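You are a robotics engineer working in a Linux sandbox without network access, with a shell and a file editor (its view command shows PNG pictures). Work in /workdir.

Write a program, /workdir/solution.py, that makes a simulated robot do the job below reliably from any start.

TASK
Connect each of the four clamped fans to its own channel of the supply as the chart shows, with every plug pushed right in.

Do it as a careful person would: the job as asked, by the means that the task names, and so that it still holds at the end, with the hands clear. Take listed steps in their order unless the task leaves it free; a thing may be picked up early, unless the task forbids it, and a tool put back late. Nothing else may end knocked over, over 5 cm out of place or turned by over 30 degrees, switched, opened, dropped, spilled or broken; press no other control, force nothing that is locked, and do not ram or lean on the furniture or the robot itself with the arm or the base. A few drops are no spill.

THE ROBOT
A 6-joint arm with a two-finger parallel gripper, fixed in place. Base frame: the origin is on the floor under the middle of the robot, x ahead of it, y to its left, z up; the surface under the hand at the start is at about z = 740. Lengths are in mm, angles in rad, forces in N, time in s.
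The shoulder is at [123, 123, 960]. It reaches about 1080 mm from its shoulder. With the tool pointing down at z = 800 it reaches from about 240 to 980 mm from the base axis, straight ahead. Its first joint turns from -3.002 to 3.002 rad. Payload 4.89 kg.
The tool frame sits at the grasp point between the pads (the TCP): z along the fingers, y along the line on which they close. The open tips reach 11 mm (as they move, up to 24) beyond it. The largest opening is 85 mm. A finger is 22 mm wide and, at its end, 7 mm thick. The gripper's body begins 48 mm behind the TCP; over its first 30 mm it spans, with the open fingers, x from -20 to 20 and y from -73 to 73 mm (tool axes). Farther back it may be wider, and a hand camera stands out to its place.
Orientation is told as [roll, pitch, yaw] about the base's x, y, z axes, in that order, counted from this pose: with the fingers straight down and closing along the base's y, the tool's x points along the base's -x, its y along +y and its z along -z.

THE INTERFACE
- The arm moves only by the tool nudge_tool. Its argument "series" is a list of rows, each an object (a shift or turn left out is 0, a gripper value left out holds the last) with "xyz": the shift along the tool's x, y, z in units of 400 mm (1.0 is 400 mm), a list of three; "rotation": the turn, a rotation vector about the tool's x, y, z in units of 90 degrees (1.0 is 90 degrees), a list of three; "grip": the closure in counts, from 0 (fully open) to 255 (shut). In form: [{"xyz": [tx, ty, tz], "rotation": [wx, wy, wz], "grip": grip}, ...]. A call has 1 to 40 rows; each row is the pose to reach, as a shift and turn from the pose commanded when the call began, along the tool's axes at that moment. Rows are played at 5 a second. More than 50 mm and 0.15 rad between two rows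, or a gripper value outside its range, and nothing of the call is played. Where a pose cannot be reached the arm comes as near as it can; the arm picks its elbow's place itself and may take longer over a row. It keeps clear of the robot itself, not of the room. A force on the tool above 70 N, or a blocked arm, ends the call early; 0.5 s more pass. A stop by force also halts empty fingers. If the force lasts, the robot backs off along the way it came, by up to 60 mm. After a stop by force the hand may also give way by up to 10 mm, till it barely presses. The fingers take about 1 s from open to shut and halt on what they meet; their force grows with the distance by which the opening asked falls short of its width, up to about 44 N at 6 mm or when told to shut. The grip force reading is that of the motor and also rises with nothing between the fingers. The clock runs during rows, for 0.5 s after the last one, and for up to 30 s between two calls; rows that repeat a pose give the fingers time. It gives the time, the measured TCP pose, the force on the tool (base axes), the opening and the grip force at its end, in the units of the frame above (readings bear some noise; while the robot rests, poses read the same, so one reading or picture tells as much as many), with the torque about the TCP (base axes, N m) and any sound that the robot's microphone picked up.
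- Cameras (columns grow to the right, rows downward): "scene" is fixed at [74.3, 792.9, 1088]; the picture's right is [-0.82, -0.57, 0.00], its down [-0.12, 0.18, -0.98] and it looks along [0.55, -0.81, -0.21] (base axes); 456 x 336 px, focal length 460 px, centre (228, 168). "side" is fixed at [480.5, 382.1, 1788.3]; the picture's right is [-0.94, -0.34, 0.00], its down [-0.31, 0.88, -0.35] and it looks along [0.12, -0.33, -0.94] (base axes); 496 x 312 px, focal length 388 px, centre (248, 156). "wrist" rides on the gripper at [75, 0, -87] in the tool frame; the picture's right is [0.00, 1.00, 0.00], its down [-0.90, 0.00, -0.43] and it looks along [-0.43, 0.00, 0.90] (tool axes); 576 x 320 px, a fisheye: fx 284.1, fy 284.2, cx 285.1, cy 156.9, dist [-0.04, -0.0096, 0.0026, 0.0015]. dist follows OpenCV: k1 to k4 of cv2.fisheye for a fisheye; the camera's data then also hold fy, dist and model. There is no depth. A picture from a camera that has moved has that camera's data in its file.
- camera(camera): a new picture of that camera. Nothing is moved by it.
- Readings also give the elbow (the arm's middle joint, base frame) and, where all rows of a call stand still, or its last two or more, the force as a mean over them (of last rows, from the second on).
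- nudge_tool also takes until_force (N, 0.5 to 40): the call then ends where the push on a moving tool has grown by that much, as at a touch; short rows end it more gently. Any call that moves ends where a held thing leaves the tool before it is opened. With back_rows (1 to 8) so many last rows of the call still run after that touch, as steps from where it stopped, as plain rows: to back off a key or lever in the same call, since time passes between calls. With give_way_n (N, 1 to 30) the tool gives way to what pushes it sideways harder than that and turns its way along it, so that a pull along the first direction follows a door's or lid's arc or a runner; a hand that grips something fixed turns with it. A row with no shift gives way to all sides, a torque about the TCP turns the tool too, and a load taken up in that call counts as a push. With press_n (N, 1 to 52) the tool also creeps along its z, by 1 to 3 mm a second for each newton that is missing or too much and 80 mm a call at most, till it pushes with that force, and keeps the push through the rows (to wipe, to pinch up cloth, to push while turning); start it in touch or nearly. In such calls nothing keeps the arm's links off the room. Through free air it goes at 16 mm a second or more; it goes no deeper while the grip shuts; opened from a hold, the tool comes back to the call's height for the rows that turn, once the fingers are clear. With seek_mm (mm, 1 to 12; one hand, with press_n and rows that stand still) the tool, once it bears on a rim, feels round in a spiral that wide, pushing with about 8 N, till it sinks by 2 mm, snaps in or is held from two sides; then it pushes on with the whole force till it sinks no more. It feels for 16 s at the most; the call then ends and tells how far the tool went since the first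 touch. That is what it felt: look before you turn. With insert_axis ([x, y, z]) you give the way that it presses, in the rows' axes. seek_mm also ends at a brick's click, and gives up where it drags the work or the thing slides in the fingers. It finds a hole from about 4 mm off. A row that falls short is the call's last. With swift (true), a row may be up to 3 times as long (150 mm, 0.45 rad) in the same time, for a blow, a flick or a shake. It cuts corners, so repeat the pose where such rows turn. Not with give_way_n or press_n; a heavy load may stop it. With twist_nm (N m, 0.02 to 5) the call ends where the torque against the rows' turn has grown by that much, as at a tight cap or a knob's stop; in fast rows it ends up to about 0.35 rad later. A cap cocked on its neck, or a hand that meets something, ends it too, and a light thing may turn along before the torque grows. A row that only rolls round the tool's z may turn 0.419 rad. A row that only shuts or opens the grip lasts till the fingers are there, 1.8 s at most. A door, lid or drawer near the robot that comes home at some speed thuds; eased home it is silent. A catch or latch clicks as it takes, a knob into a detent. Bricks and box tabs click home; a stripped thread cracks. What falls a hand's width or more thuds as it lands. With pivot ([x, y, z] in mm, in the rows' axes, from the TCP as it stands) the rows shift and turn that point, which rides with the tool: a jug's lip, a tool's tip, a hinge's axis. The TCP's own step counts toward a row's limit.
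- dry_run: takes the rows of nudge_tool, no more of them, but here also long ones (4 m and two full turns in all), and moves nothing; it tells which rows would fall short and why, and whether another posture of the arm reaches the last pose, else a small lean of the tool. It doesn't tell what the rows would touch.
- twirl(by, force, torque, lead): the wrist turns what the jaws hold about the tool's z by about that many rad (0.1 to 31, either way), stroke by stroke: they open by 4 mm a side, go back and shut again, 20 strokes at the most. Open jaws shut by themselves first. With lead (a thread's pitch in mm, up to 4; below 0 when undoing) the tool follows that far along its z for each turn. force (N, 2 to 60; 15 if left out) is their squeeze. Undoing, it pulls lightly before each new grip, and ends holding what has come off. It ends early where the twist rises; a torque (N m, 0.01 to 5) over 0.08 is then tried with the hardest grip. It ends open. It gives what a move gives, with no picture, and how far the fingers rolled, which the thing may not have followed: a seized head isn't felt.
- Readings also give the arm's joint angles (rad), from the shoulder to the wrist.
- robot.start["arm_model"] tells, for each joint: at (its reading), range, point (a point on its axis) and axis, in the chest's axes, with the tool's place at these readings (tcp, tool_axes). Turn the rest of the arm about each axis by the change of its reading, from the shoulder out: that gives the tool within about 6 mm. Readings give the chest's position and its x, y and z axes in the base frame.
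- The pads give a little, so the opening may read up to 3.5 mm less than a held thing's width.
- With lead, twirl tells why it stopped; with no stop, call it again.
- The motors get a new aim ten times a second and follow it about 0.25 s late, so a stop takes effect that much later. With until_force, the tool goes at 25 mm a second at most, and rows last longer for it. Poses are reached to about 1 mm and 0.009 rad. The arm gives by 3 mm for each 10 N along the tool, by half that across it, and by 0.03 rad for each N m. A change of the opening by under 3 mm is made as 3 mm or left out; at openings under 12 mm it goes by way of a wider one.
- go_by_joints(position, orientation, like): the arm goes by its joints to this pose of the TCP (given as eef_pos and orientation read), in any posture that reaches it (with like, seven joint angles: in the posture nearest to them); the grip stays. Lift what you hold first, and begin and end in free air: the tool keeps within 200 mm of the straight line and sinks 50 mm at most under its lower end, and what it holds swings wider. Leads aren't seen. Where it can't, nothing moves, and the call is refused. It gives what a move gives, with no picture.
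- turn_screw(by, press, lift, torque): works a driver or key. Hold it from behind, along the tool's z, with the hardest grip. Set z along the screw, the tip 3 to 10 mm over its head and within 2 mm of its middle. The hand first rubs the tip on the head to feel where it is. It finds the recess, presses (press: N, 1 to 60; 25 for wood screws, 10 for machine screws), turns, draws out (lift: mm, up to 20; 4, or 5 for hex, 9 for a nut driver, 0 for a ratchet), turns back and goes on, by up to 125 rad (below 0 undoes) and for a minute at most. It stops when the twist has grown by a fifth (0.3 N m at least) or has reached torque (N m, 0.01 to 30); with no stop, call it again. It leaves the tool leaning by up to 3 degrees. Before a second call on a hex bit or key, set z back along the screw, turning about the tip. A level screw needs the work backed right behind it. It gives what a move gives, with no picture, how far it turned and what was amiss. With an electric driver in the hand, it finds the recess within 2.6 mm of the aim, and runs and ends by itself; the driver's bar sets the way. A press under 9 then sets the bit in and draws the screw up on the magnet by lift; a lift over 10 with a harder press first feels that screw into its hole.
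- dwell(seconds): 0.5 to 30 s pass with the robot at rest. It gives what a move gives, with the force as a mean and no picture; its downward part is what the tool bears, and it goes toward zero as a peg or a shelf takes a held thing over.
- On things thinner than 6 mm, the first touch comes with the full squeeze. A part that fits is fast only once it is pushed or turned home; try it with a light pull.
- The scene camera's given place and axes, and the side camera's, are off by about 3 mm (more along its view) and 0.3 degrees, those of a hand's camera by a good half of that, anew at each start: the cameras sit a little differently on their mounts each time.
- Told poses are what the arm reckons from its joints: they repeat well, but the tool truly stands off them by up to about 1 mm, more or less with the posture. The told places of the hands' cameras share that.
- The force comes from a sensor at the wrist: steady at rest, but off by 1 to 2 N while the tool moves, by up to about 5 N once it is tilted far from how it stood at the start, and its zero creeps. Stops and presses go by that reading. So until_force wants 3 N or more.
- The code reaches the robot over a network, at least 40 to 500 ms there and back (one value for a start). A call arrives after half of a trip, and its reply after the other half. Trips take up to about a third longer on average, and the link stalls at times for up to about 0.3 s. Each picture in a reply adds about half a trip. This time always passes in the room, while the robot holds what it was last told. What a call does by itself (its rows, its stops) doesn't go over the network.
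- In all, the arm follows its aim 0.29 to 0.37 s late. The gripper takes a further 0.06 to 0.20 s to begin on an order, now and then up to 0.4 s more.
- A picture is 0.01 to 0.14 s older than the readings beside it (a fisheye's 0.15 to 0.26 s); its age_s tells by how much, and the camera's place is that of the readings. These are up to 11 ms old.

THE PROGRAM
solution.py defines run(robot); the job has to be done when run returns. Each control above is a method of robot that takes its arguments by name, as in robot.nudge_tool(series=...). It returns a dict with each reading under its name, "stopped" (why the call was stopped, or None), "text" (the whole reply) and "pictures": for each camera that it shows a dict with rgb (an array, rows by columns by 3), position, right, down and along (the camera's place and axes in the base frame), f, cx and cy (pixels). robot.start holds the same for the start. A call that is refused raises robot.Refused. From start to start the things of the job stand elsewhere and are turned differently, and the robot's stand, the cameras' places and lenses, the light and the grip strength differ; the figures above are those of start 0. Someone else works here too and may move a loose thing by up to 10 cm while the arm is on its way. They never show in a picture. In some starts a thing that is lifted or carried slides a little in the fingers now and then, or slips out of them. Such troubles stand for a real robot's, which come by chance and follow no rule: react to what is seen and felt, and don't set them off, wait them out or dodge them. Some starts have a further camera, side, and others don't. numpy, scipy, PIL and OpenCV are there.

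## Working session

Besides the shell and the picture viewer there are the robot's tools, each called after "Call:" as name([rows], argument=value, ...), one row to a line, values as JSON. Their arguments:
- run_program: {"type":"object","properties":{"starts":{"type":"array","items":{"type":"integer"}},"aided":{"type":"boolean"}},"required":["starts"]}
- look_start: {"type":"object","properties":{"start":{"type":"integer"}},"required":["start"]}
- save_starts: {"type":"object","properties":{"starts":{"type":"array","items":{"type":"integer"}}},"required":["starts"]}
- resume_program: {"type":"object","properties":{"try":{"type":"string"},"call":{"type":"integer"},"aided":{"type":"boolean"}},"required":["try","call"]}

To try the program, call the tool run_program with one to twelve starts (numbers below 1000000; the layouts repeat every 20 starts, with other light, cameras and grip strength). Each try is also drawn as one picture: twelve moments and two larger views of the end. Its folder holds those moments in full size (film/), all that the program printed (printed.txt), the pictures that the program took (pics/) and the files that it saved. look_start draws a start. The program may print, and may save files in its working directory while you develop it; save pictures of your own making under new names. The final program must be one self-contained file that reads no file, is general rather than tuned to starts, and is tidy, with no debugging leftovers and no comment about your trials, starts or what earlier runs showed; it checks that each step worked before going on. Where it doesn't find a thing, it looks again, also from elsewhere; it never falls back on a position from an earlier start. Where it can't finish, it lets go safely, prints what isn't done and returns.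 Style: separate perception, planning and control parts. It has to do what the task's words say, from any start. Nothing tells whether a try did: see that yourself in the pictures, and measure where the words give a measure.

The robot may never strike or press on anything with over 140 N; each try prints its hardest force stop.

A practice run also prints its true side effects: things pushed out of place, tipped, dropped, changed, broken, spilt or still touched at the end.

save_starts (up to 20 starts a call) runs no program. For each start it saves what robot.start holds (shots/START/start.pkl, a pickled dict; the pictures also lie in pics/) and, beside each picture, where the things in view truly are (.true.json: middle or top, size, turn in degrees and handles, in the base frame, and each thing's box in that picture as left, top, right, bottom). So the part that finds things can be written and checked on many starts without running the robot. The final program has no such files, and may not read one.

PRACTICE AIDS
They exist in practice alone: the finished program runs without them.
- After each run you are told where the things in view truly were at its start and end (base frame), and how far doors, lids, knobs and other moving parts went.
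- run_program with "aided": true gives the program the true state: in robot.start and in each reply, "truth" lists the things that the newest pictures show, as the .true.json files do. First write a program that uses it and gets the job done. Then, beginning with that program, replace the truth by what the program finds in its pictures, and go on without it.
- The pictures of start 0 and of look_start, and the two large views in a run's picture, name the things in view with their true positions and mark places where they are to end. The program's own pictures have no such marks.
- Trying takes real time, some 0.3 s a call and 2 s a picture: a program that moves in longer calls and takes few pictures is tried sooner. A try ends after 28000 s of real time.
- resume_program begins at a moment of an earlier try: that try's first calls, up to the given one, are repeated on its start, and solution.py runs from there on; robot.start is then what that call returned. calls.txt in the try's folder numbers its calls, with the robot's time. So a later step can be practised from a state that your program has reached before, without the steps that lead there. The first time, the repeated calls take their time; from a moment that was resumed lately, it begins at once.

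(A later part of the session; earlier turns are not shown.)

```bash
cd /workdir && cp -r src src_bak3 && python final.py && wc -l solution.py && sed -n 1,420p solution.py
```

```text
lines 1337 long 0 
1337 solution.py
"""Connects four clamped fans to the supply channels that the chart gives.

Lengths are in mm, angles in rad, forces in N. The rig's own frame has its origin on the
table under the middle of the supply's face, x into the supply, y to the left and z up.
"""
import collections
import functools
import itertools
from dataclasses import dataclass, replace

import cv2
import numpy as np
from scipy import ndimage, optimize
from scipy.spatial.transform import Rotation


# --------------------------------------------------------------------------------------
# Shapes of the things and of the hand
# --------------------------------------------------------------------------------------

X_AXIS, Y_AXIS, UP = np.eye(3)
TABLE_Z = 740.0

SUPPLY_DEPTH, SUPPLY_WIDTH, SUPPLY_TOP = 130.0, 234.0, 88.0
PLATE_FRONT, PLATE_WIDTH = -10.0, 624.0
STRAP_X, STRAP_TOP = 42.0, 72.0
CHART_LEAN, CHART_FOOT = np.radians(35), np.array([200.0, 0.0, 55.0])
CORD_LENGTH, TAUT_LENGTH, CORD_RADIUS, BOOT_LENGTH = 390.0, 405.0, 1.8, 10.0
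FINGER_WIDTH, FINGER_DEPTH, FINGER_TIP = 22.0, 7.0, 24.0


@dataclass(frozen=True)
class Kind:
    """A kind of plug: its body, its metal tip and the socket that takes it."""
    name: str
    length: float
    width: float
    height: float
    tip_length: float
    tip_width: float
    tip_height: float
    opening: tuple
    socket_z: float


WIDE = Kind("wide", 27.0, 16.5, 11.0, 10.0, 12.0, 4.5, (13.7, 6.0), 45.6)
SMALL = Kind("small", 25.0, 12.8, 9.0, 7.0, 8.3, 2.5, (10.0, 4.0), 54.2)


@dataclass(frozen=True)
class Socket:
    name: str
    kind: Kind
    y: float

    @property
    def spot(self):
        return np.array([0.0, self.y, self.kind.socket_z])

    @property
    def tail(self):
        """Where the cord leaves a plug that sits in this socket."""
        return self.spot - (self.kind.length + BOOT_LENGTH) * X_AXIS


@dataclass(frozen=True)
class Plug:
    """A loose plug in the rig's frame: its body's middle, the way it points, how clearly it showed."""
    kind: Kind
    x: float
    y: float
    yaw: float
    score: float = 0.0

    def point(self, ahead=0.0, left=0.0, up=0.0):
        return (np.array([self.x, self.y, up]) + ahead * heading(self.yaw)
                + left * heading(self.yaw + np.pi / 2))

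    @property
    def tail(self):
        """Where the cord leaves the plug."""
        return self.point(-self.kind.length / 2 - BOOT_LENGTH, up=self.kind.height / 2)

    def moved(self, ahead=0.0, left=0.0, turn=0.0):
        x, y, _ = self.point(ahead, left)
        return replace(self, x=float(x), y=float(y), yaw=self.yaw + turn)

    def offsets(self, points):
        """How far points lie ahead of the plug's middle, and how far to either side of its axis."""
        offset = points - self.point()
        return offset @ heading(self.yaw), abs(offset @ heading(self.yaw + np.pi / 2))

    def surroundings(self, ahead, left):
        """A lattice of points on the table, along and across the plug."""
        return lattice(self.point(), heading(self.yaw), ahead, heading(self.yaw + np.pi / 2), left)

    def covers(self, points, margin):
        """Whether points lie within a margin of the plug or of the straight start of its cord."""
        ahead, aside = self.offsets(points)
        alongside = abs(ahead) < self.kind.length / 2 + BOOT_LENGTH + margin
        on_body = alongside & (aside < self.kind.width / 2 + margin)
        return on_body | ((ahead < 0) & (aside < 2 * CORD_RADIUS + margin))

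    def distance(self, other):
        return float(np.hypot(self.x - other.x, self.y - other.y))


CHANNELS = tuple(Socket(f"channel {n}", WIDE, 126.0 - 36.0 * n) for n in range(1, 7))
FANS = tuple(Socket(f"fan {n} from the left", SMALL, y)
             for n, y in enumerate((255.0, 170.0, -170.0, -255.0), 1))


def heading(angle):
    return np.array([np.cos(angle), np.sin(angle), 0.0])


def wrap(angle):
    return (angle + np.pi) % (2 * np.pi) - np.pi


def lattice(origin, row_axis, rows, column_axis, columns):
    """Points on a plane, at the given distances along its two axes."""
    return (np.asarray(origin, float) + np.asarray(rows)[:, None, None] * np.asarray(row_axis)
            + np.asarray(columns)[None, :, None] * np.asarray(column_axis))


def tool_axes(yaw=0.0, lean=0.0, roll=0.0):
    """The tool's axes with the fingers down, swung left by roll and forward by lean, then turned."""
    return Rotation.from_euler("xyz", [roll, -lean, yaw]).as_matrix() @ np.diag([-1.0, 1.0, -1.0])


@dataclass(frozen=True)
class Frame:
    """An upright frame on the table."""
    x: float
    y: float
    yaw: float

    @property
    def axes(self):
        return np.column_stack([heading(self.yaw), heading(self.yaw + np.pi / 2), UP])

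    def to_base(self, points):
        return np.asarray(points, float) @ self.axes.T + [self.x, self.y, TABLE_Z]

    def from_base(self, points):
        return (np.asarray(points, float) - [self.x, self.y, TABLE_Z]) @ self.axes


# --------------------------------------------------------------------------------------
# Perception: the hand camera
# --------------------------------------------------------------------------------------

FINGER_ROW = 180
SOLID, LIGHT, DARK, SEEN = range(4)


class View:
    """A fisheye picture together with the place it was taken from."""

    def __init__(self, picture, mount=np.zeros(6)):
        """mount: the camera's shift and turn off its told pose, in its own axes."""
        self.rgb = np.asarray(picture["rgb"], np.float32)
        self.grey = self.rgb.mean(axis=2)
        u, _, vt = np.linalg.svd([picture["right"], picture["down"], picture["along"]])
        self.told = np.array(picture["position"], float), u @ vt
        self.remount(mount)
        self.focal = np.array([picture["f"], picture.get("fy", picture["f"])], float)
        self.centre = np.array([picture["cx"], picture["cy"]], float)
        self.bend = np.append(np.asarray(picture["dist"], float)[::-1], 1.0)

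    def remount(self, mount):
        origin, axes = self.told
        self.origin = origin + mount[:3] @ axes
        self.axes = Rotation.from_rotvec(mount[3:]).as_matrix() @ axes

    def project(self, points):
        local = (np.asarray(points, float) - self.origin) @ self.axes.T
        radius = np.hypot(local[..., 0], local[..., 1]) + 1e-9
        angle = np.arctan2(radius, local[..., 2])
        scale = angle * np.polyval(self.bend, angle ** 2) / radius
        return local[..., :2] * scale[..., None] * self.focal + self.centre

    def rays(self, pixels):
        offset = (np.asarray(pixels, float) - self.centre) / self.focal
        bent = np.linalg.norm(offset, axis=-1, keepdims=True) + 1e-9
        angle = bent
        for _ in range(8):
            angle = bent / np.polyval(self.bend, angle ** 2)
        return np.concatenate([offset * np.sin(angle) / bent, np.cos(angle)], axis=-1) @ self.axes

    def on_plane(self, pixels, point, normal):
        """Where the pixels' rays meet the plane through the point."""
        rays = self.rays(pixels)
        return self.origin + rays * (((point - self.origin) @ normal) / (rays @ normal))[..., None]

    def sample(self, image, points):
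        """The values of an image of this view at a two-dimensional array of points."""
        pixels = self.project(points).astype(np.float32)
        return cv2.remap(image, pixels[..., 0], pixels[..., 1], cv2.INTER_LINEAR)

    def layers(self):
        """For each pixel of a view of the table, from 0 to 1: SOLID, LIGHT, DARK and SEEN."""
        red, green = self.rgb[..., 0], self.rgb[..., 1]
        tint = (green - red) / (green + red + 10)
        middle = np.s_[50:FINGER_ROW, 150:-150]
        table = tint[middle] >= np.percentile(tint[middle], 30)
        gain = red / np.median(red[middle][table])
        solid = np.clip(2.0 * (0.8 - tint / np.median(tint[middle][table])), 0, 1)
        light = np.clip((gain - 1.4) / 1.4, 0, 1)
        dark = solid * np.clip((2.0 - gain) / 0.6, 0, 1)
        rows, columns = np.indices(red.shape)
        seen = (rows < FINGER_ROW) & (np.hypot(columns - self.centre[0], rows - self.centre[1]) < 270)
        return np.dstack([solid, light, dark, seen]).astype(np.float32)


# --------------------------------------------------------------------------------------
# Perception: the supply, the sockets and the chart
# --------------------------------------------------------------------------------------

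def supply_top_pattern(step):
    """The white top of the supply with its vents and numbers; rows run along the rig's x."""
    x, y = np.meshgrid(np.arange(0, SUPPLY_DEPTH, 0.5), np.arange(0, SUPPLY_WIDTH, 0.5)
                       - SUPPLY_WIDTH / 2, indexing="ij")
    vents = (x > 60) & (x < 117) & (abs(y) < 104) & (abs(y % 11.6 - 5.8) < 2.3)
    numbers = (x > 7) & (x < 33) & (abs(y) < 108) & (abs(y % 36 - 18) < 6)
    pattern = (1 - 0.9 * vents - 0.6 * numbers).astype(np.float32)
    return cv2.resize(cv2.GaussianBlur(pattern, (0, 0), 3), None, fx=0.5 / step, fy=0.5 / step,
                      interpolation=cv2.INTER_AREA)


def find_supply(view):
    """The rig's frame, roughly, from the pattern on the supply's top; None if it isn't seen."""
    step = 2.0
    pattern = supply_top_pattern(step)
    span = np.arange(-440, 440, step)
    middle = view.on_plane(view.centre, (TABLE_Z + SUPPLY_TOP) * UP, UP)
    dither = (np.indices((len(span), len(span))).sum(axis=0) % 2 * 4).astype(np.float32)
    best_score, best = 0.55, None
    for yaw in np.radians(np.arange(-40, 41, 2)):
        points = lattice(middle, heading(yaw), span, heading(yaw + np.pi / 2), span)
        top = view.sample(view.grey, points)
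        fine = top - cv2.GaussianBlur(top, (0, 0), 12) + dither
        _, score, _, (column, row) = cv2.minMaxLoc(
            cv2.matchTemplate(fine, pattern, cv2.TM_CCOEFF_NORMED))
        if score > best_score:
            corner = points[row, column] - step / 2 * (heading(yaw) + heading(yaw + np.pi / 2))
            front = corner + SUPPLY_WIDTH / 2 * heading(yaw + np.pi / 2)
            best_score, best = score, Frame(float(front[0]), float(front[1]), float(yaw))
    return best


def find_opening(view, rig, spot, size, reach):
    """The middle of a socket's dark opening within reach of a spot on the rig's face, or None."""
    step, margin = 0.25, 2.5
    across, upward = (np.arange(-half, half + step / 2, step) for half in np.divide(size, 2) + margin)
    pattern = (np.clip(2 * (abs(upward) - size[1] / 2) + 0.5, 0, 1)[:, None]
               + np.clip(2 * (abs(across) - size[0] / 2) + 0.5, 0, 1)).clip(0, 1).astype(np.float32)
    pattern = cv2.GaussianBlur(pattern, (0, 0), 2, borderType=cv2.BORDER_REPLICATE)
    rows, columns = (np.arange(axis[0] - far, axis[-1] + far + step / 2, step)
                     for axis, far in zip((upward, across), reach[::-1]))
    face = view.sample(view.grey, rig.to_base(lattice(spot, UP, rows, Y_AXIS, columns)))
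    face = face + np.indices(face.shape).sum(axis=0) % 2
    match = cv2.matchTemplate(face.astype(np.float32), pattern, cv2.TM_CCOEFF_NORMED)
    _, score, _, (column, row) = cv2.minMaxLoc(match)
    if score < 0.72 or not (0 < row < match.shape[0] - 1 and 0 < column < match.shape[1] - 1):
        return None
    left = (column + peak_offset(match[row, column - 1:column + 2])) * step - reach[0]
    up = (row + peak_offset(match[row - 1:row + 2, column])) * step - reach[1]
    return rig.to_base(spot + [0, left, up])


def peak_offset(values):
    """Where a parabola through three values has its top, counted from the middle one."""
    return float(0.5 * (values[0] - values[2]) / (values[0] - 2 * values[1] + values[2] - 1e-9))


def fit_rig(views, rough):
    """The rig's frame and the camera's mount that best explain the sockets seen, or None."""
    sightings = []
    for view, socket in itertools.product(views, CHANNELS + FANS):
        place = rough.to_base(socket.spot)
        sight = place - view.origin
        distance = np.linalg.norm(sight)
        if sight @ heading(rough.yaw) > 0.4 * distance and distance < 330 \
                and 10 < view.project(place)[1] < FINGER_ROW:
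            found = find_opening(view, rough, socket.spot, socket.kind.opening, (9, 9))
            if found is not None:
                sightings.append((view, socket, view.project(found)))
    if len({socket for _, socket, _ in sightings}) < 8:
        return None

    def unpack(values):
        return (Frame(rough.x + values[0], rough.y + values[1], rough.yaw + values[2] / 1000),
                values[3:] * [1, 1, 1, 0.001, 0.001, 0.001])

    def misses(values):
        rig, mount = unpack(values)
        for view in views:
            view.remount(mount)
        seen = [view.project(rig.to_base(socket.spot)) - pixel for view, socket, pixel in sightings]
        return np.append(np.ravel(seen) / 0.3, values[3:] / [1.5, 1.5, 2.5, 3, 3, 3])

    fit = optimize.least_squares(misses, np.zeros(9), loss="soft_l1")
    return unpack(fit.x) if np.median(abs(misses(fit.x))) < 3 else None


def glyph(ink):
    """The largest mark in a patch, cut out and brought to a standard size, or None."""
    ink = ink - np.percentile(ink, 20)
    count, _, stats, _ = cv2.connectedComponentsWithStats(np.uint8(ink > 0.5 * np.percentile(ink, 97)))
    if count < 2:
        return None
    left, top, width, height, _ = stats[1 + np.argmax(stats[1:, cv2.CC_STAT_AREA])]
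    patch = cv2.getRectSubPix(ink.astype(np.float32), (int(0.75 * height) + 1, int(height)),
                              (left + width / 2 - 0.5, top + height / 2 - 0.5))
    patch = cv2.GaussianBlur(cv2.resize(patch, (24, 32), interpolation=cv2.INTER_AREA), (0, 0), 1)
    patch = patch - patch.mean()
    return patch / (np.linalg.norm(patch) + 1e-9)


def hue(colour, white):
    """A colour's direction round the colour circle, judged against a white beside it."""
    red, green, blue = colour / white
    tint = complex(red - (green + blue) / 2, (green - blue) * np.sqrt(3) / 2)
    return tint / (abs(tint) + 1e-9)


def median_colour(view, points):
    return np.median(view.sample(view.rgb, points).reshape(-1, 3), axis=0)


def chart_entries(view, rig):
    """The chart's entries, each as the hue of a fan's picture and the glyph in the box under it."""
    slope = np.array([np.sin(CHART_LEAN), 0, np.cos(CHART_LEAN)])
    points = lattice(CHART_FOOT, slope, np.arange(200, -20, -1.0), Y_AXIS, np.arange(280, -280, -1.0))
    sheet = view.sample(view.rgb, rig.to_base(points))
    grey = sheet.mean(axis=2)
    dark = ndimage.binary_fill_holes(ndimage.binary_closing(grey < 0.6 * np.median(grey), iterations=3))
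    boxes = ndimage.binary_opening(dark, iterations=4)
    _, _, stats, _ = cv2.connectedComponentsWithStats(np.uint8(boxes))
    rows, columns = np.indices(grey.shape)
    entries = []
    for left, top, width, height, area in stats[1:]:
        if 38 < width < 62 and 36 < height < 60 and area > 0.8 * width * height:
            radius = np.hypot(rows - (top - 1.43 * height), columns - (left + width / 2)) / width
            if (radius < 0.4).any():
                tint = hue(np.median(sheet[abs(radius - 0.28) < 0.07], axis=0),
                           np.median(sheet[abs(radius - 0.65) < 0.1], axis=0))
                entries.append((tint, glyph(grey[top + 3:top + height - 3, left + 5:left + width - 5])))
    return entries


def read_chart(chart_view, rig_view, rig):
    """Each fan's channel, or None if the chart can't be read for sure.

    The chart's numbers are compared with those on the supply, its colours with the fans' straps.
    """
    numbers = [glyph(-rig_view.sample(rig_view.grey, rig.to_base(lattice(
        [0, channel.y, 75], -UP, np.arange(-12, 14, 0.5), -Y_AXIS, np.arange(-13, 13, 0.5)))))
        for channel in CHANNELS]
    near = np.arange(-4.0, 5.0)
    white = median_colour(rig_view, rig.to_base(lattice(
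        [45, 0, SUPPLY_TOP], X_AXIS, near, Y_AXIS, 20 * near)))
    straps = [hue(median_colour(rig_view, rig.to_base(lattice(
        [STRAP_X, fan.y, STRAP_TOP], X_AXIS, near, Y_AXIS, 2 * near))), white) for fan in FANS]
    entries = chart_entries(chart_view, rig)
    if len(entries) != len(FANS) or any(g is None for g in numbers + [g for _, g in entries]):
        return None
    likeness = np.array([[np.sum(mark * number) for number in numbers] for _, mark in entries])
    unlike = np.array([[abs(strap - tint) for tint, _ in entries] for strap in straps])
    _, entry_of_fan = optimize.linear_sum_assignment(unlike)
    channels = likeness.argmax(axis=1)[entry_of_fan]
    if len(set(channels)) < len(FANS) or likeness.max(axis=1).min() < 0.6 \
            or unlike[range(len(FANS)), entry_of_fan].max() > 0.7:
        return None
    return {fan: CHANNELS[index] for fan, index in zip(FANS, channels)}


# --------------------------------------------------------------------------------------
# Perception: the plugs and cords on the table
# --------------------------------------------------------------------------------------

RAISED = 14.0


class Scene:
    """The table in front of the rig, as one or more views show it."""

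    def __init__(self, views, rig):
        self.views, self.rig = views, rig

    def blend(self, points):
        """The layers at points of the rig's frame; views that are nearer count for more."""
        points = self.rig.to_base(points)
        total, weights = 0.0, 0.0
        for view in self.views:
            layers = view.sample(view.layers, points)
            distance = np.linalg.norm(points - view.origin, axis=-1, keepdims=True)
            weight = layers[..., SEEN:] * (300 / distance) ** 4
            total, weights = total + weight * layers, weights + weight
        return (total / (weights + 1e-6)).astype(np.float32)

    def filled(self, points, besides=None):
        """Whether something is at each point: no view may show bare table behind it.

        besides: a plug that doesn't count, even where it fills the sight past a point.
        """
        possible, shown = True, besides is None
        for view in self.views:
            layers = view.sample(view.layers, self.rig.to_base(points))
            solid, seen = layers[..., SOLID] > 0.6, layers[..., SEEN] > 0.5
            possible = possible & (solid | ~seen)
            if besides is not None:
                rays = points - self.rig.from_base(view.origin)
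                behind = points - rays * (points[..., 2:] - besides.kind.height / 2) / rays[..., 2:]
                blur = 3 + 0.025 * np.linalg.norm(rays[..., :2], axis=-1)
                shown = shown | (seen & ~besides.covers(behind, blur))
        return possible & shown
```

```bash
cd /workdir && sed -n 420,860p solution.py
```

```text
        return possible & shown

    def clutter(self, points, besides=None):
        """Over points on the table: whether something lies there, and whether a cord hangs above."""
        raised = [self.filled(points + z * UP, besides) for z in np.arange(RAISED, 58, 2)]
        return self.filled(points + CORD_RADIUS * UP, besides), np.any(raised, axis=0)

    def holds_plug(self, socket):
        """Whether a cord comes out of the socket."""
        behind = lattice(socket.tail, X_AXIS, np.arange(-14.0, 1, 2), Y_AXIS, np.arange(-9.0, 10))
        near = [self.filled(behind + z * UP) for z in np.arange(-8, 5, 2)]
        share = np.mean(np.any(near, axis=(0, 2)))
        return share > 0.5

    def cord_map(self):
        """A function that tells for places on the table how well they lie on a cord."""
        corner = np.array([-450.0, -550.0])
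        points = lattice([*corner, CORD_RADIUS], X_AXIS, np.arange(500.0), Y_AXIS, np.arange(1100.0))
        ridge = cv2.GaussianBlur(self.blend(points)[..., LIGHT], (0, 0), 1)
        ridge = ridge / np.maximum(ndimage.maximum_filter(ridge, 5), 0.4)
        return lambda places: ndimage.map_coordinates(ridge, (places - corner).T, order=1)


@functools.cache
def plug_pattern(kind, yaw, step):
    """Weights for the layers round a plug, by layer; rows run along the rig's x."""
    span = np.arange(-round(36 / step), round(36 / step) + 1) * step
    ahead, aside = Plug(kind, 0.0, 0.0, yaw).offsets(lattice(np.zeros(3), X_AXIS, span, Y_AXIS, span))

    def patch(back, front, inner, outer):
        inside = (np.clip(np.minimum(ahead - back, front - ahead) / step + 0.5, 0, 1)
                  * np.clip(np.minimum(aside - inner, outer - aside) / step + 0.5, 0, 1))
        return inside / inside.sum()

    end, side, tip = kind.length / 2, kind.width / 2, kind.length / 2 + kind.tip_length
    pattern = np.zeros((3,) + ahead.shape, np.float32)
    body = patch(-end, end, -9, side) - 0.6 * patch(-end, end, side, side + 5)
    pattern[DARK if kind is WIDE else LIGHT] = body
    pattern[SOLID] = (0.2 * patch(end, tip, -9, kind.tip_width / 2) - 0.2 * patch(tip, tip + 5, -9, side)
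                      - 0.2 * patch(-end - 8, -end, 4, side + 1))
    pattern[LIGHT] += 0.3 * patch(-end - 20, -end, -9, 2) - 0.2 * patch(tip, tip + 12, -9, 3)
    return pattern


def find_plugs(scene, kind, xs, ys, yaws):
    """The places on a grid where a plug of this kind seems to lie, best first."""
    step = float(xs[1] - xs[0])
    layers = scene.blend(lattice([0, 0, 0.6 * kind.height], X_AXIS, xs, Y_AXIS, ys))
    best, best_yaw = np.full(layers.shape[:2], -1.0), np.zeros(layers.shape[:2])
    for yaw in yaws:
        score = sum(cv2.filter2D(layers[..., layer], -1, weights, borderType=cv2.BORDER_CONSTANT)
                    for layer, weights in enumerate(plug_pattern(kind, float(yaw), step)))
        best_yaw[score > best] = wrap(yaw)
        best = np.maximum(best, score)
    best[np.ix_(xs > PLATE_FRONT, abs(ys) < PLATE_WIDTH / 2 + 35)] = -1
    peaks = np.argwhere((best > 0.55) & (best == ndimage.maximum_filter(best, 5)))
    found = []
    for row, column in sorted(peaks, key=lambda cell: -best[tuple(cell)]):
        plug = Plug(kind, *map(float, (xs[row], ys[column], best_yaw[row, column], best[row, column])))
        if all(plug.distance(other) > 13 for other in found):
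            found.append(plug)
    return found


def find_all_plugs(scene, kind):
    return find_plugs(scene, kind, np.arange(-310, 40, 1.5), np.arange(-500, 500, 1.5),
                      np.radians(np.arange(-180, 180, 6)))


def find_plug_again(scene, plug):
    """A plug's exact place from a close view, or None if it no longer lies where it did."""
    span = np.arange(-46, 46, 0.5)
    yaws = np.radians(round(np.degrees(plug.yaw)) + np.arange(-20, 21, 2))
    found = find_plugs(scene, plug.kind, plug.x + span, plug.y + span, yaws)
    return next((other for other in found if other.distance(plug) < 9), None)


def follow_cord(scene, plug, limit):
    """Smooth paths along the cords from a plug's tail, step by step.

    Yields the length so far and the paths' ends, directions and costs, best first.
    """
    step, turns = 3.0, np.linspace(-0.24, 0.24, 9)
    places, ways, costs = plug.tail[None, :2], np.array([plug.yaw + np.pi]), np.zeros(1)
    for length in np.arange(step, limit, step):
        ways = (ways[:, None] + turns).ravel()
        strides = step * np.column_stack([np.cos(ways), np.sin(ways)])
        places = np.repeat(places, len(turns), axis=0) + strides
        costs = (costs[:, None] + 10 * turns ** 2).ravel() + 1 - scene.cord_map(places)
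        order = np.argsort(costs)
        cells = np.round(np.column_stack([places, 10 * ways])[order]) @ [1e6, 1e3, 1]
        keep = order[np.sort(np.unique(cells, return_index=True)[1])[:2500]]
        places, ways, costs = places[keep], ways[keep], costs[keep]
        yield length, places, ways, costs


def link_costs(scene, start, ends):
    """How badly a cord of the right length fits the pictures from one plug to each of the others."""
    tails, yaws = np.array([end.tail[:2] for end in ends]), np.array([end.yaw for end in ends])
    best = np.full(len(ends), 60.0)
    for length, places, ways, costs in follow_cord(scene, start, 1.15 * CORD_LENGTH):
        misfit = (np.sum((places[:, None] - tails) ** 2, axis=2) / 9
                  + (wrap(ways[:, None] - yaws) / 0.4) ** 2 + ((length - CORD_LENGTH) / 10) ** 2)
        best = np.minimum(best, (costs[:, None] + misfit).min(axis=0))
    return best


def find_leads(scene):
    """The loose leads as (wide plug, small plug), paired by their cords; None if that fails.

    Where cords run together and leave two readings, the one with more alike leads is taken.
    """
    wides, smalls = (find_all_plugs(scene, kind)[:len(FANS)] for kind in (WIDE, SMALL))
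    if min(len(wides), len(smalls)) < len(FANS):
        return None
    costs = np.array([link_costs(scene, wide, smalls) for wide in wides])

    def total(order):
        spans = [wide.distance(smalls[index]) for wide, index in zip(wides, order)]
        return costs[range(len(wides)), order].sum() + min(np.std(spans) / 3, 8)

    order = min(itertools.permutations(range(len(smalls))), key=total)
    if costs[range(len(wides)), order].max() > 40:
        return None
    return [[wide, smalls[index]] for wide, index in zip(wides, order)]


def move_cost(before, now):
    return 0.5 * np.log1p(before.distance(now) / 5)


def match_plugs(known, found):
    """For each plug known from before, the one found now that it has become, or None."""
    lost = 2.6
    costs = np.full((len(known), len(found) + len(known)), lost)
    for (row, before), (column, now) in itertools.product(enumerate(known), enumerate(found)):
        costs[row, column] = move_cost(before, now) + 4 * max(0, 1.0 - now.score)
    _, columns = optimize.linear_sum_assignment(costs)
    return [found[column] if column < len(found) else None for column in columns]


def find_mixed_up(known, matched):
    """The indices of the matched plugs that fit about as well with their places exchanged."""
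    seen = [index for index, plug in enumerate(matched) if plug is not None]
    costs = {(i, j): move_cost(known[i], matched[j]) for i in seen for j in seen}
    return {i for i, j in itertools.permutations(seen, 2)
            if costs[i, j] + costs[j, i] < costs[i, i] + costs[j, j] + 0.8}


def find_tip(view, guess, forward, kind):
    """The end of a held plug's tip against the table, on the level of a guess; None if not clear."""
    step = 0.25
    along, across = np.arange(-16, 14, step), np.linspace(-0.3, 0.3, 7) * kind.tip_width
    strip = view.sample(view.layers, lattice(guess, forward, along, np.cross(UP, forward), across))
    solid = np.median(strip[..., SOLID], axis=1)
    run = int(2.5 / step)
    for index in range(run, len(along) - run):
        if solid[index] < 0.6 and solid[index:index + run].mean() < 0.35:
            return guess + along[index] * forward if solid[:index].mean() > 0.85 else None
    return None


def find_pitch(view, tip, forward):
    """How far a held wide plug points upward, from how foreshortened its dark body looks."""
    level_length, tip_to_middle = 27.5, WIDE.length / 2 + WIDE.tip_length
    middle = tip - tip_to_middle * forward + WIDE.height / 2 * UP
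    along, across = np.arange(-26, 30, 0.25), np.linspace(-1, 1, 5)
    strip = view.sample(view.grey, lattice(middle, forward, along, np.cross(UP, forward), across))
    slope = ndimage.gaussian_filter1d(np.log(np.median(strip, axis=1) + 10), 2, order=1)
    back = np.argmin(slope * (along < 12))
    length = along[np.argmax(slope * (abs(along - along[back] - 22) < 12))] - along[back]
    sight = middle - view.origin
    return float((1 - length / level_length) * (sight @ UP) / (sight @ forward - tip_to_middle))


def find_midline(view, position, axes):
    """How far along the tool's y the shut fingers show, seen against bare table."""
    across = np.arange(-16, 16.1, 0.2)
    corner = position + axes @ [FINGER_WIDTH / 2, 0, FINGER_TIP]
    points = lattice(corner, axes[:, 2], np.arange(-9.0, -4), axes[:, 1], across)
    slope = ndimage.gaussian_filter1d(np.median(view.sample(view.rgb[..., 0], points), axis=0), 2, order=1)
    return float(across[np.argmax(slope * (across < -3))] + across[np.argmin(slope * (across > 3))]) / 2


# --------------------------------------------------------------------------------------
# Planning: which plug goes next, and how the fingers get to it
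#
# A lead is a pair of ends, wide and small; an end is a loose Plug or the Socket it sits in.
# A pose of the hand over the table is given as a Plug, too: the place and way of the fingers.
# --------------------------------------------------------------------------------------

GRASP_BACK, SIDE_ROOM = 2.5, 6.5
RIG_FRONT = np.array([[0.0, y, z] for y in np.arange(-280.0, 281, 5)
                      for z in (50.0, 85.0 if abs(y) < 120 else 70.0)]
                     + [[PLATE_FRONT, y, 3.0] for y in np.arange(-310.0, 311, 5)])


def clearance(points, pose):
    """Each point's level distance from the hand and its camera, with the fingers on the table."""
    (ahead, aside), height = pose.offsets(points), points[:, 2]
    beyond = np.array([abs(ahead) - np.interp(height, [40, 45, 70], [11, 13, 15]),
                       aside - np.interp(height, [10, 38, 44, 85], [22, 27, 48, 65])])
    hand = np.linalg.norm(np.maximum(beyond, 0), axis=0) + np.minimum(beyond.max(axis=0), 0)
    return np.where(height > 65, np.minimum(hand, np.hypot(ahead + 85, aside) - 40), hand)


def risk(distance, spread):
    return 0.5 - 0.5 * np.tanh(distance / spread)


def bump_risk(pose, ends):
    """The risk that the hand meets the rig or a plug that sits in it."""
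    bodies = [end.spot + [-back, side, 5] for end in ends if isinstance(end, Socket)
              for back in (5, 15, end.kind.length + 3) for side in (-8, 8)]
    return float(risk(clearance(np.vstack([RIG_FRONT, *bodies]), pose).min() - 2, 3))


@functools.cache
def grasp_pose(plug):
    """Where the fingers take a plug. Near the rig they come askew and turn it as they shut."""
    poses = [plug.moved(-GRASP_BACK, turn=turn) for turn in np.linspace(-0.45, 0.45, 7)]
    return min(poses, key=lambda pose: bump_risk(pose, ()) + (pose.yaw - plug.yaw) ** 2)


def swung(plug, socket):
    """A loose plug as its stiff cord will turn it, once the other end sits in the socket."""
    span = plug.y - socket.y
    return replace(plug, yaw=float(np.sign(span) * min(abs(span) - 130, 250) / 200))


@functools.cache
def cord_course(lead):
    """Points on the cord of a lead with a seated end, and their distances along it from a socket."""
    first, last = (end.tail for end in lead)
    out, back = (X_AXIS if isinstance(end, Socket) else heading(end.yaw) for end in lead)
    t = np.linspace(0, 1, 60)[:, None]
    for reach in np.arange(20, 300, 8):
        points = ((1 - t) ** 3 * first + 3 * (1 - t) ** 2 * t * (first - reach * out)
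                  + 3 * (1 - t) * t ** 2 * (last - reach * back) + t ** 3 * last)
        run = np.append(0, np.cumsum(np.linalg.norm(np.diff(points, axis=0), axis=1)))
        if run[-1] > CORD_LENGTH - 10:
            break
    runs = run, run[-1] - run
    points[:, 2] = np.max([end.tail[2] * np.cos(np.minimum(far / 150, 1) * np.pi / 2)
                           for end, far in zip(lead, runs)], axis=0)
    return points, np.min([far for end, far in zip(lead, runs) if isinstance(end, Socket)], axis=0)


@functools.cache
def hindrance(plug, lead):
    """How much a lead's seated plugs and their arching cord are in the way of taking a plug."""
    if not any(isinstance(end, Socket) for end in lead):
        return 0.0
    points, far = cord_course(lead)
    pose = grasp_pose(plug)
    cords = risk(clearance(points, pose), 3.5 + 0.07 * far) * (far < (200 if plug in lead else 280))
    return 0.5 * float(cords.max()) + 1.5 * bump_risk(pose, lead)


def carry_cost(plug, other, socket):
    """Long ways tangle the leads; so do such as drag the other end or put a loop in the cord."""
    dragged = max(0.0, abs(socket.y - other.y) - 280) / 100 if isinstance(other, Plug) else 0.0
    looped = (plug.y - other.y) * (socket.y - other.y) < 0
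    return ((socket.y - plug.y) / 250) ** 2 + dragged + 0.25 * looped


def plan_next(leads, chart, handicaps):
    """The first step of the order of work that keeps cords best off the plugs still to be taken.

    handicaps gives the plugs that may be taken now, each with an extra cost for doing so.
    A step is (the lead's index, the end's index, the socket).
    """
    links = [(channel, fan) for fan, channel in chart.items()]

    def steps(state):
        used = set(itertools.chain(*state))
        unused = [link for link in links if used.isdisjoint(link)]
        for (index, lead), side in itertools.product(enumerate(state), (0, 1)):
            plug, other = lead[side], lead[1 - side]
            if isinstance(plug, Socket):
                continue
            askew = grasp_pose(plug).yaw - plug.yaw
            taking = sum(hindrance(plug, each) for each in state) + 3 * askew ** 2
            for link in [link for link in links if other in link] or unused:
                socket = link[side]
                ends = socket, swung(other, socket) if isinstance(other, Plug) else other
                after = state[:index] + (ends[::-1] if side else ends,) + state[index + 1:]
                yield taking + carry_cost(plug, other, socket) + rest(after), plug, (index, side, socket)

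    @functools.cache
    def rest(state):
        return min((cost for cost, _, _ in steps(state)), default=0.0)

    options = [(cost + handicaps[plug], step)
               for cost, plug, step in steps(tuple(map(tuple, leads))) if plug in handicaps]
    return min(options, key=lambda option: option[0])[1]


@dataclass(frozen=True)
class Approach:
    """How the fingers get round a plug without a cord between them.

    They come down shut at the landing and slide to the entry just above the plugs, pushing raised
    cords aside. There they open: over the plug, or on the table ahead of it if cords lie beside it.
    A cord across the plug is pushed forward, and the plug drawn back from under it by the retreat.
    """
    cost: float
    landing: Plug
    entry: Plug
    retreat: float


def crossing_cord(cells, span):
    """Where a cord crosses a plug's axis and its slant (ahead per left), or None."""
    cords = span[np.argwhere(cells)]
    near = cords[(abs(cords[:, 0] - 8) < 42) & (abs(abs(cords[:, 1]) - 17) < 8)]
    sides = near[near[:, 1] > 0], near[near[:, 1] < 0]
    if min(map(len, sides)) < 8:
        return None
    left, right = (np.median(side, axis=0) for side in sides)
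    slant = (left[0] - right[0]) / (left[1] - right[1])
    return left[0] - slant * left[1], slant


def plan_approach(scene, plug, ends):
    """The way to a plug that is least likely to catch a cord."""
    kind, pose, span = plug.kind, grasp_pose(plug), np.arange(-84.0, 85, 1.5)
    points = pose.surroundings(span, span)
    low, raised = (cells & (points[..., 0] < PLATE_FRONT - 16) for cells in scene.clutter(points, plug))
    crossing, slant = crossing_cord(low | raised, span) or (-np.inf, 0.0)
    covered = crossing > -FINGER_WIDTH / 2 - 3

    def share(cells, ahead, left, half_width, margin):
        rows, columns = abs(span - ahead) < FINGER_WIDTH / 2 + margin, abs(span - left) < half_width + margin
        return min(1.0, cells[np.ix_(rows, columns)].sum() / 20)

    def landing_cost(spot):
        ahead, left = spot
        cords = share(raised, *spot, FINGER_DEPTH, 2) + 0.3 * share(raised, *spot, FINGER_DEPTH, 8)
        wrong_side = (ahead > crossing + slant * left - 10) == covered
        way = np.hypot(ahead - entry, left) / 200
        return cords + wrong_side + way + 2 * bump_risk(pose.moved(*spot), ends)

    front = GRASP_BACK + kind.length / 2 + kind.tip_length + FINGER_WIDTH / 2 + 3
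    entries = {0.0: 0.4 * share(low, 0, 0, kind.width / 2 + SIDE_ROOM + FINGER_DEPTH, 0),
               front: (0.15 + covered + 0.6 * share(low, front, 0, FINGER_DEPTH, 1)
                       + 2 * bump_risk(pose.moved(front), ends))}
    entry = min(entries, key=entries.get)
    landing = min(itertools.product(entry + np.arange(-48, 37, 12), np.arange(-48, 49, 8)), key=landing_cost)
    return Approach(entries[entry] + landing_cost(landing) + 0.2 * covered, pose.moved(*landing),
                    pose.moved(entry), max(0.0, front + 2 - crossing) if covered else 0.0)


def plan_pinch(scene, plug, ends):
    """Where the fingers have room to take a plug's cord: the cord's pose there and the hand's."""
    options = []
    for length, places, ways, _ in itertools.islice(follow_cord(scene, plug, 130), 5, None, 3):
        pose = Plug(plug.kind, *map(float, places[0]), float(wrap(ways[0] + np.pi)))
        hand = pose if abs(pose.yaw) < np.pi / 2 else replace(pose, yaw=float(wrap(pose.yaw + np.pi)))
        points = pose.surroundings(np.arange(-13.0, 14, 1.5), np.arange(-18.0, 19, 1.5))
        low, raised = (min(1, cells.sum() / 20) for cells in scene.clutter(points, besides=pose.moved(45)))
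        options.append((2 * bump_risk(hand, ends) + raised + 0.5 * low + length / 300, pose, hand))
    return min(options, key=lambda option: option[0])[1:]


def plan_free_spot(scene, near, other=None):
    """A clear place on the table close to a point, within the cord's reach of the other end."""
    xs, ys = np.arange(-280.0, -50, 2), np.arange(-400.0, 401, 2)
    points = lattice(np.zeros(3), X_AXIS, xs, Y_AXIS, ys)
    low, raised = scene.clutter(points)
    room = ndimage.distance_transform_edt(~(low | raised), sampling=2)
    cost = np.maximum(0, 45 - room) + np.linalg.norm((points - near)[..., :2], axis=2) / 15
    cost += 100 * ((points[..., 0] < -225) | (points[..., 0] > -90))
    if other is not None:
        cost += np.maximum(0, np.linalg.norm(points - other.tail, axis=2) - 0.7 * CORD_LENGTH)
    return points[np.unravel_index(np.argmin(cost), cost.shape)]


# --------------------------------------------------------------------------------------
# Control: the arm
# --------------------------------------------------------------------------------------

SHUT, WIDE_OPEN = 0.0, 85.0
GRIP_GAPS = (0.0, 11.2, 18.3, 25.1, 35.3, 52.4, 85.0)
GRIP_COUNTS = (255, 220, 200, 180, 150, 100, 0)


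class Arm:
    """Moves the tool along straight lines and keeps track of the commanded pose."""

    def __init__(self, robot):
        self.robot = robot
        self.reading = robot.start
        self.aim, self.aim_axes = self.position, self.axes
        self.grip = 0
        self.mount, self.idle_force = np.zeros(6), np.zeros(3)
        self.pops = 0

    @property
    def position(self):
        return np.array(self.reading["eef_pos"], float)

    @property
    def axes(self):
        turn = Rotation.from_euler("xyz", self.reading["orientation"])
        return turn.as_matrix() @ tool_axes()

    @property
    def gap(self):
        return float(self.reading["finger_gap"])

    @property
    def force(self):
        return np.array(self.reading["force"], float)

    def heard(self, sound):
        return sound in str(self.reading.get("heard", ""))

    def look(self):
        return View(self.robot.camera(camera="wrist")["pictures"]["wrist"], self.mount)

    def move(self, position, axes=None, gap=None, step=45.0, settle=1, **stops):
        """Goes straight to a pose; returns whether it got there without being stopped."""
        position = np.array(position, float)
        axes = self.aim_axes if axes is None else axes
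        if gap is not None:
            self.grip = int(round(np.interp(gap, GRIP_GAPS, GRIP_COUNTS)))
        shift = self.aim_axes.T @ (position - self.aim)
        turn = Rotation.from_matrix(self.aim_axes.T @ axes).as_rotvec()
        count = int(max(1, np.ceil(np.linalg.norm(shift) / step), np.ceil(np.linalg.norm(turn) / 0.13)))
        count = min(count, 40 - settle)
        rows = [{"xyz": (shift * k / count / 400).tolist(),
                 "rotation": (turn * k / count / (np.pi / 2)).tolist(),
                 "grip": self.grip} for k in range(1, count + 1)]
        self.reading = self.robot.nudge_tool(series=rows + rows[-1:] * settle, **stops)
        self.pops += self.heard("pop")
        stopped = bool(self.reading["stopped"])
        if stopped:
            line = (position - self.aim) / (np.linalg.norm(position - self.aim) + 1e-9)
            position = self.aim + line * (line @ (self.position - self.aim))
```

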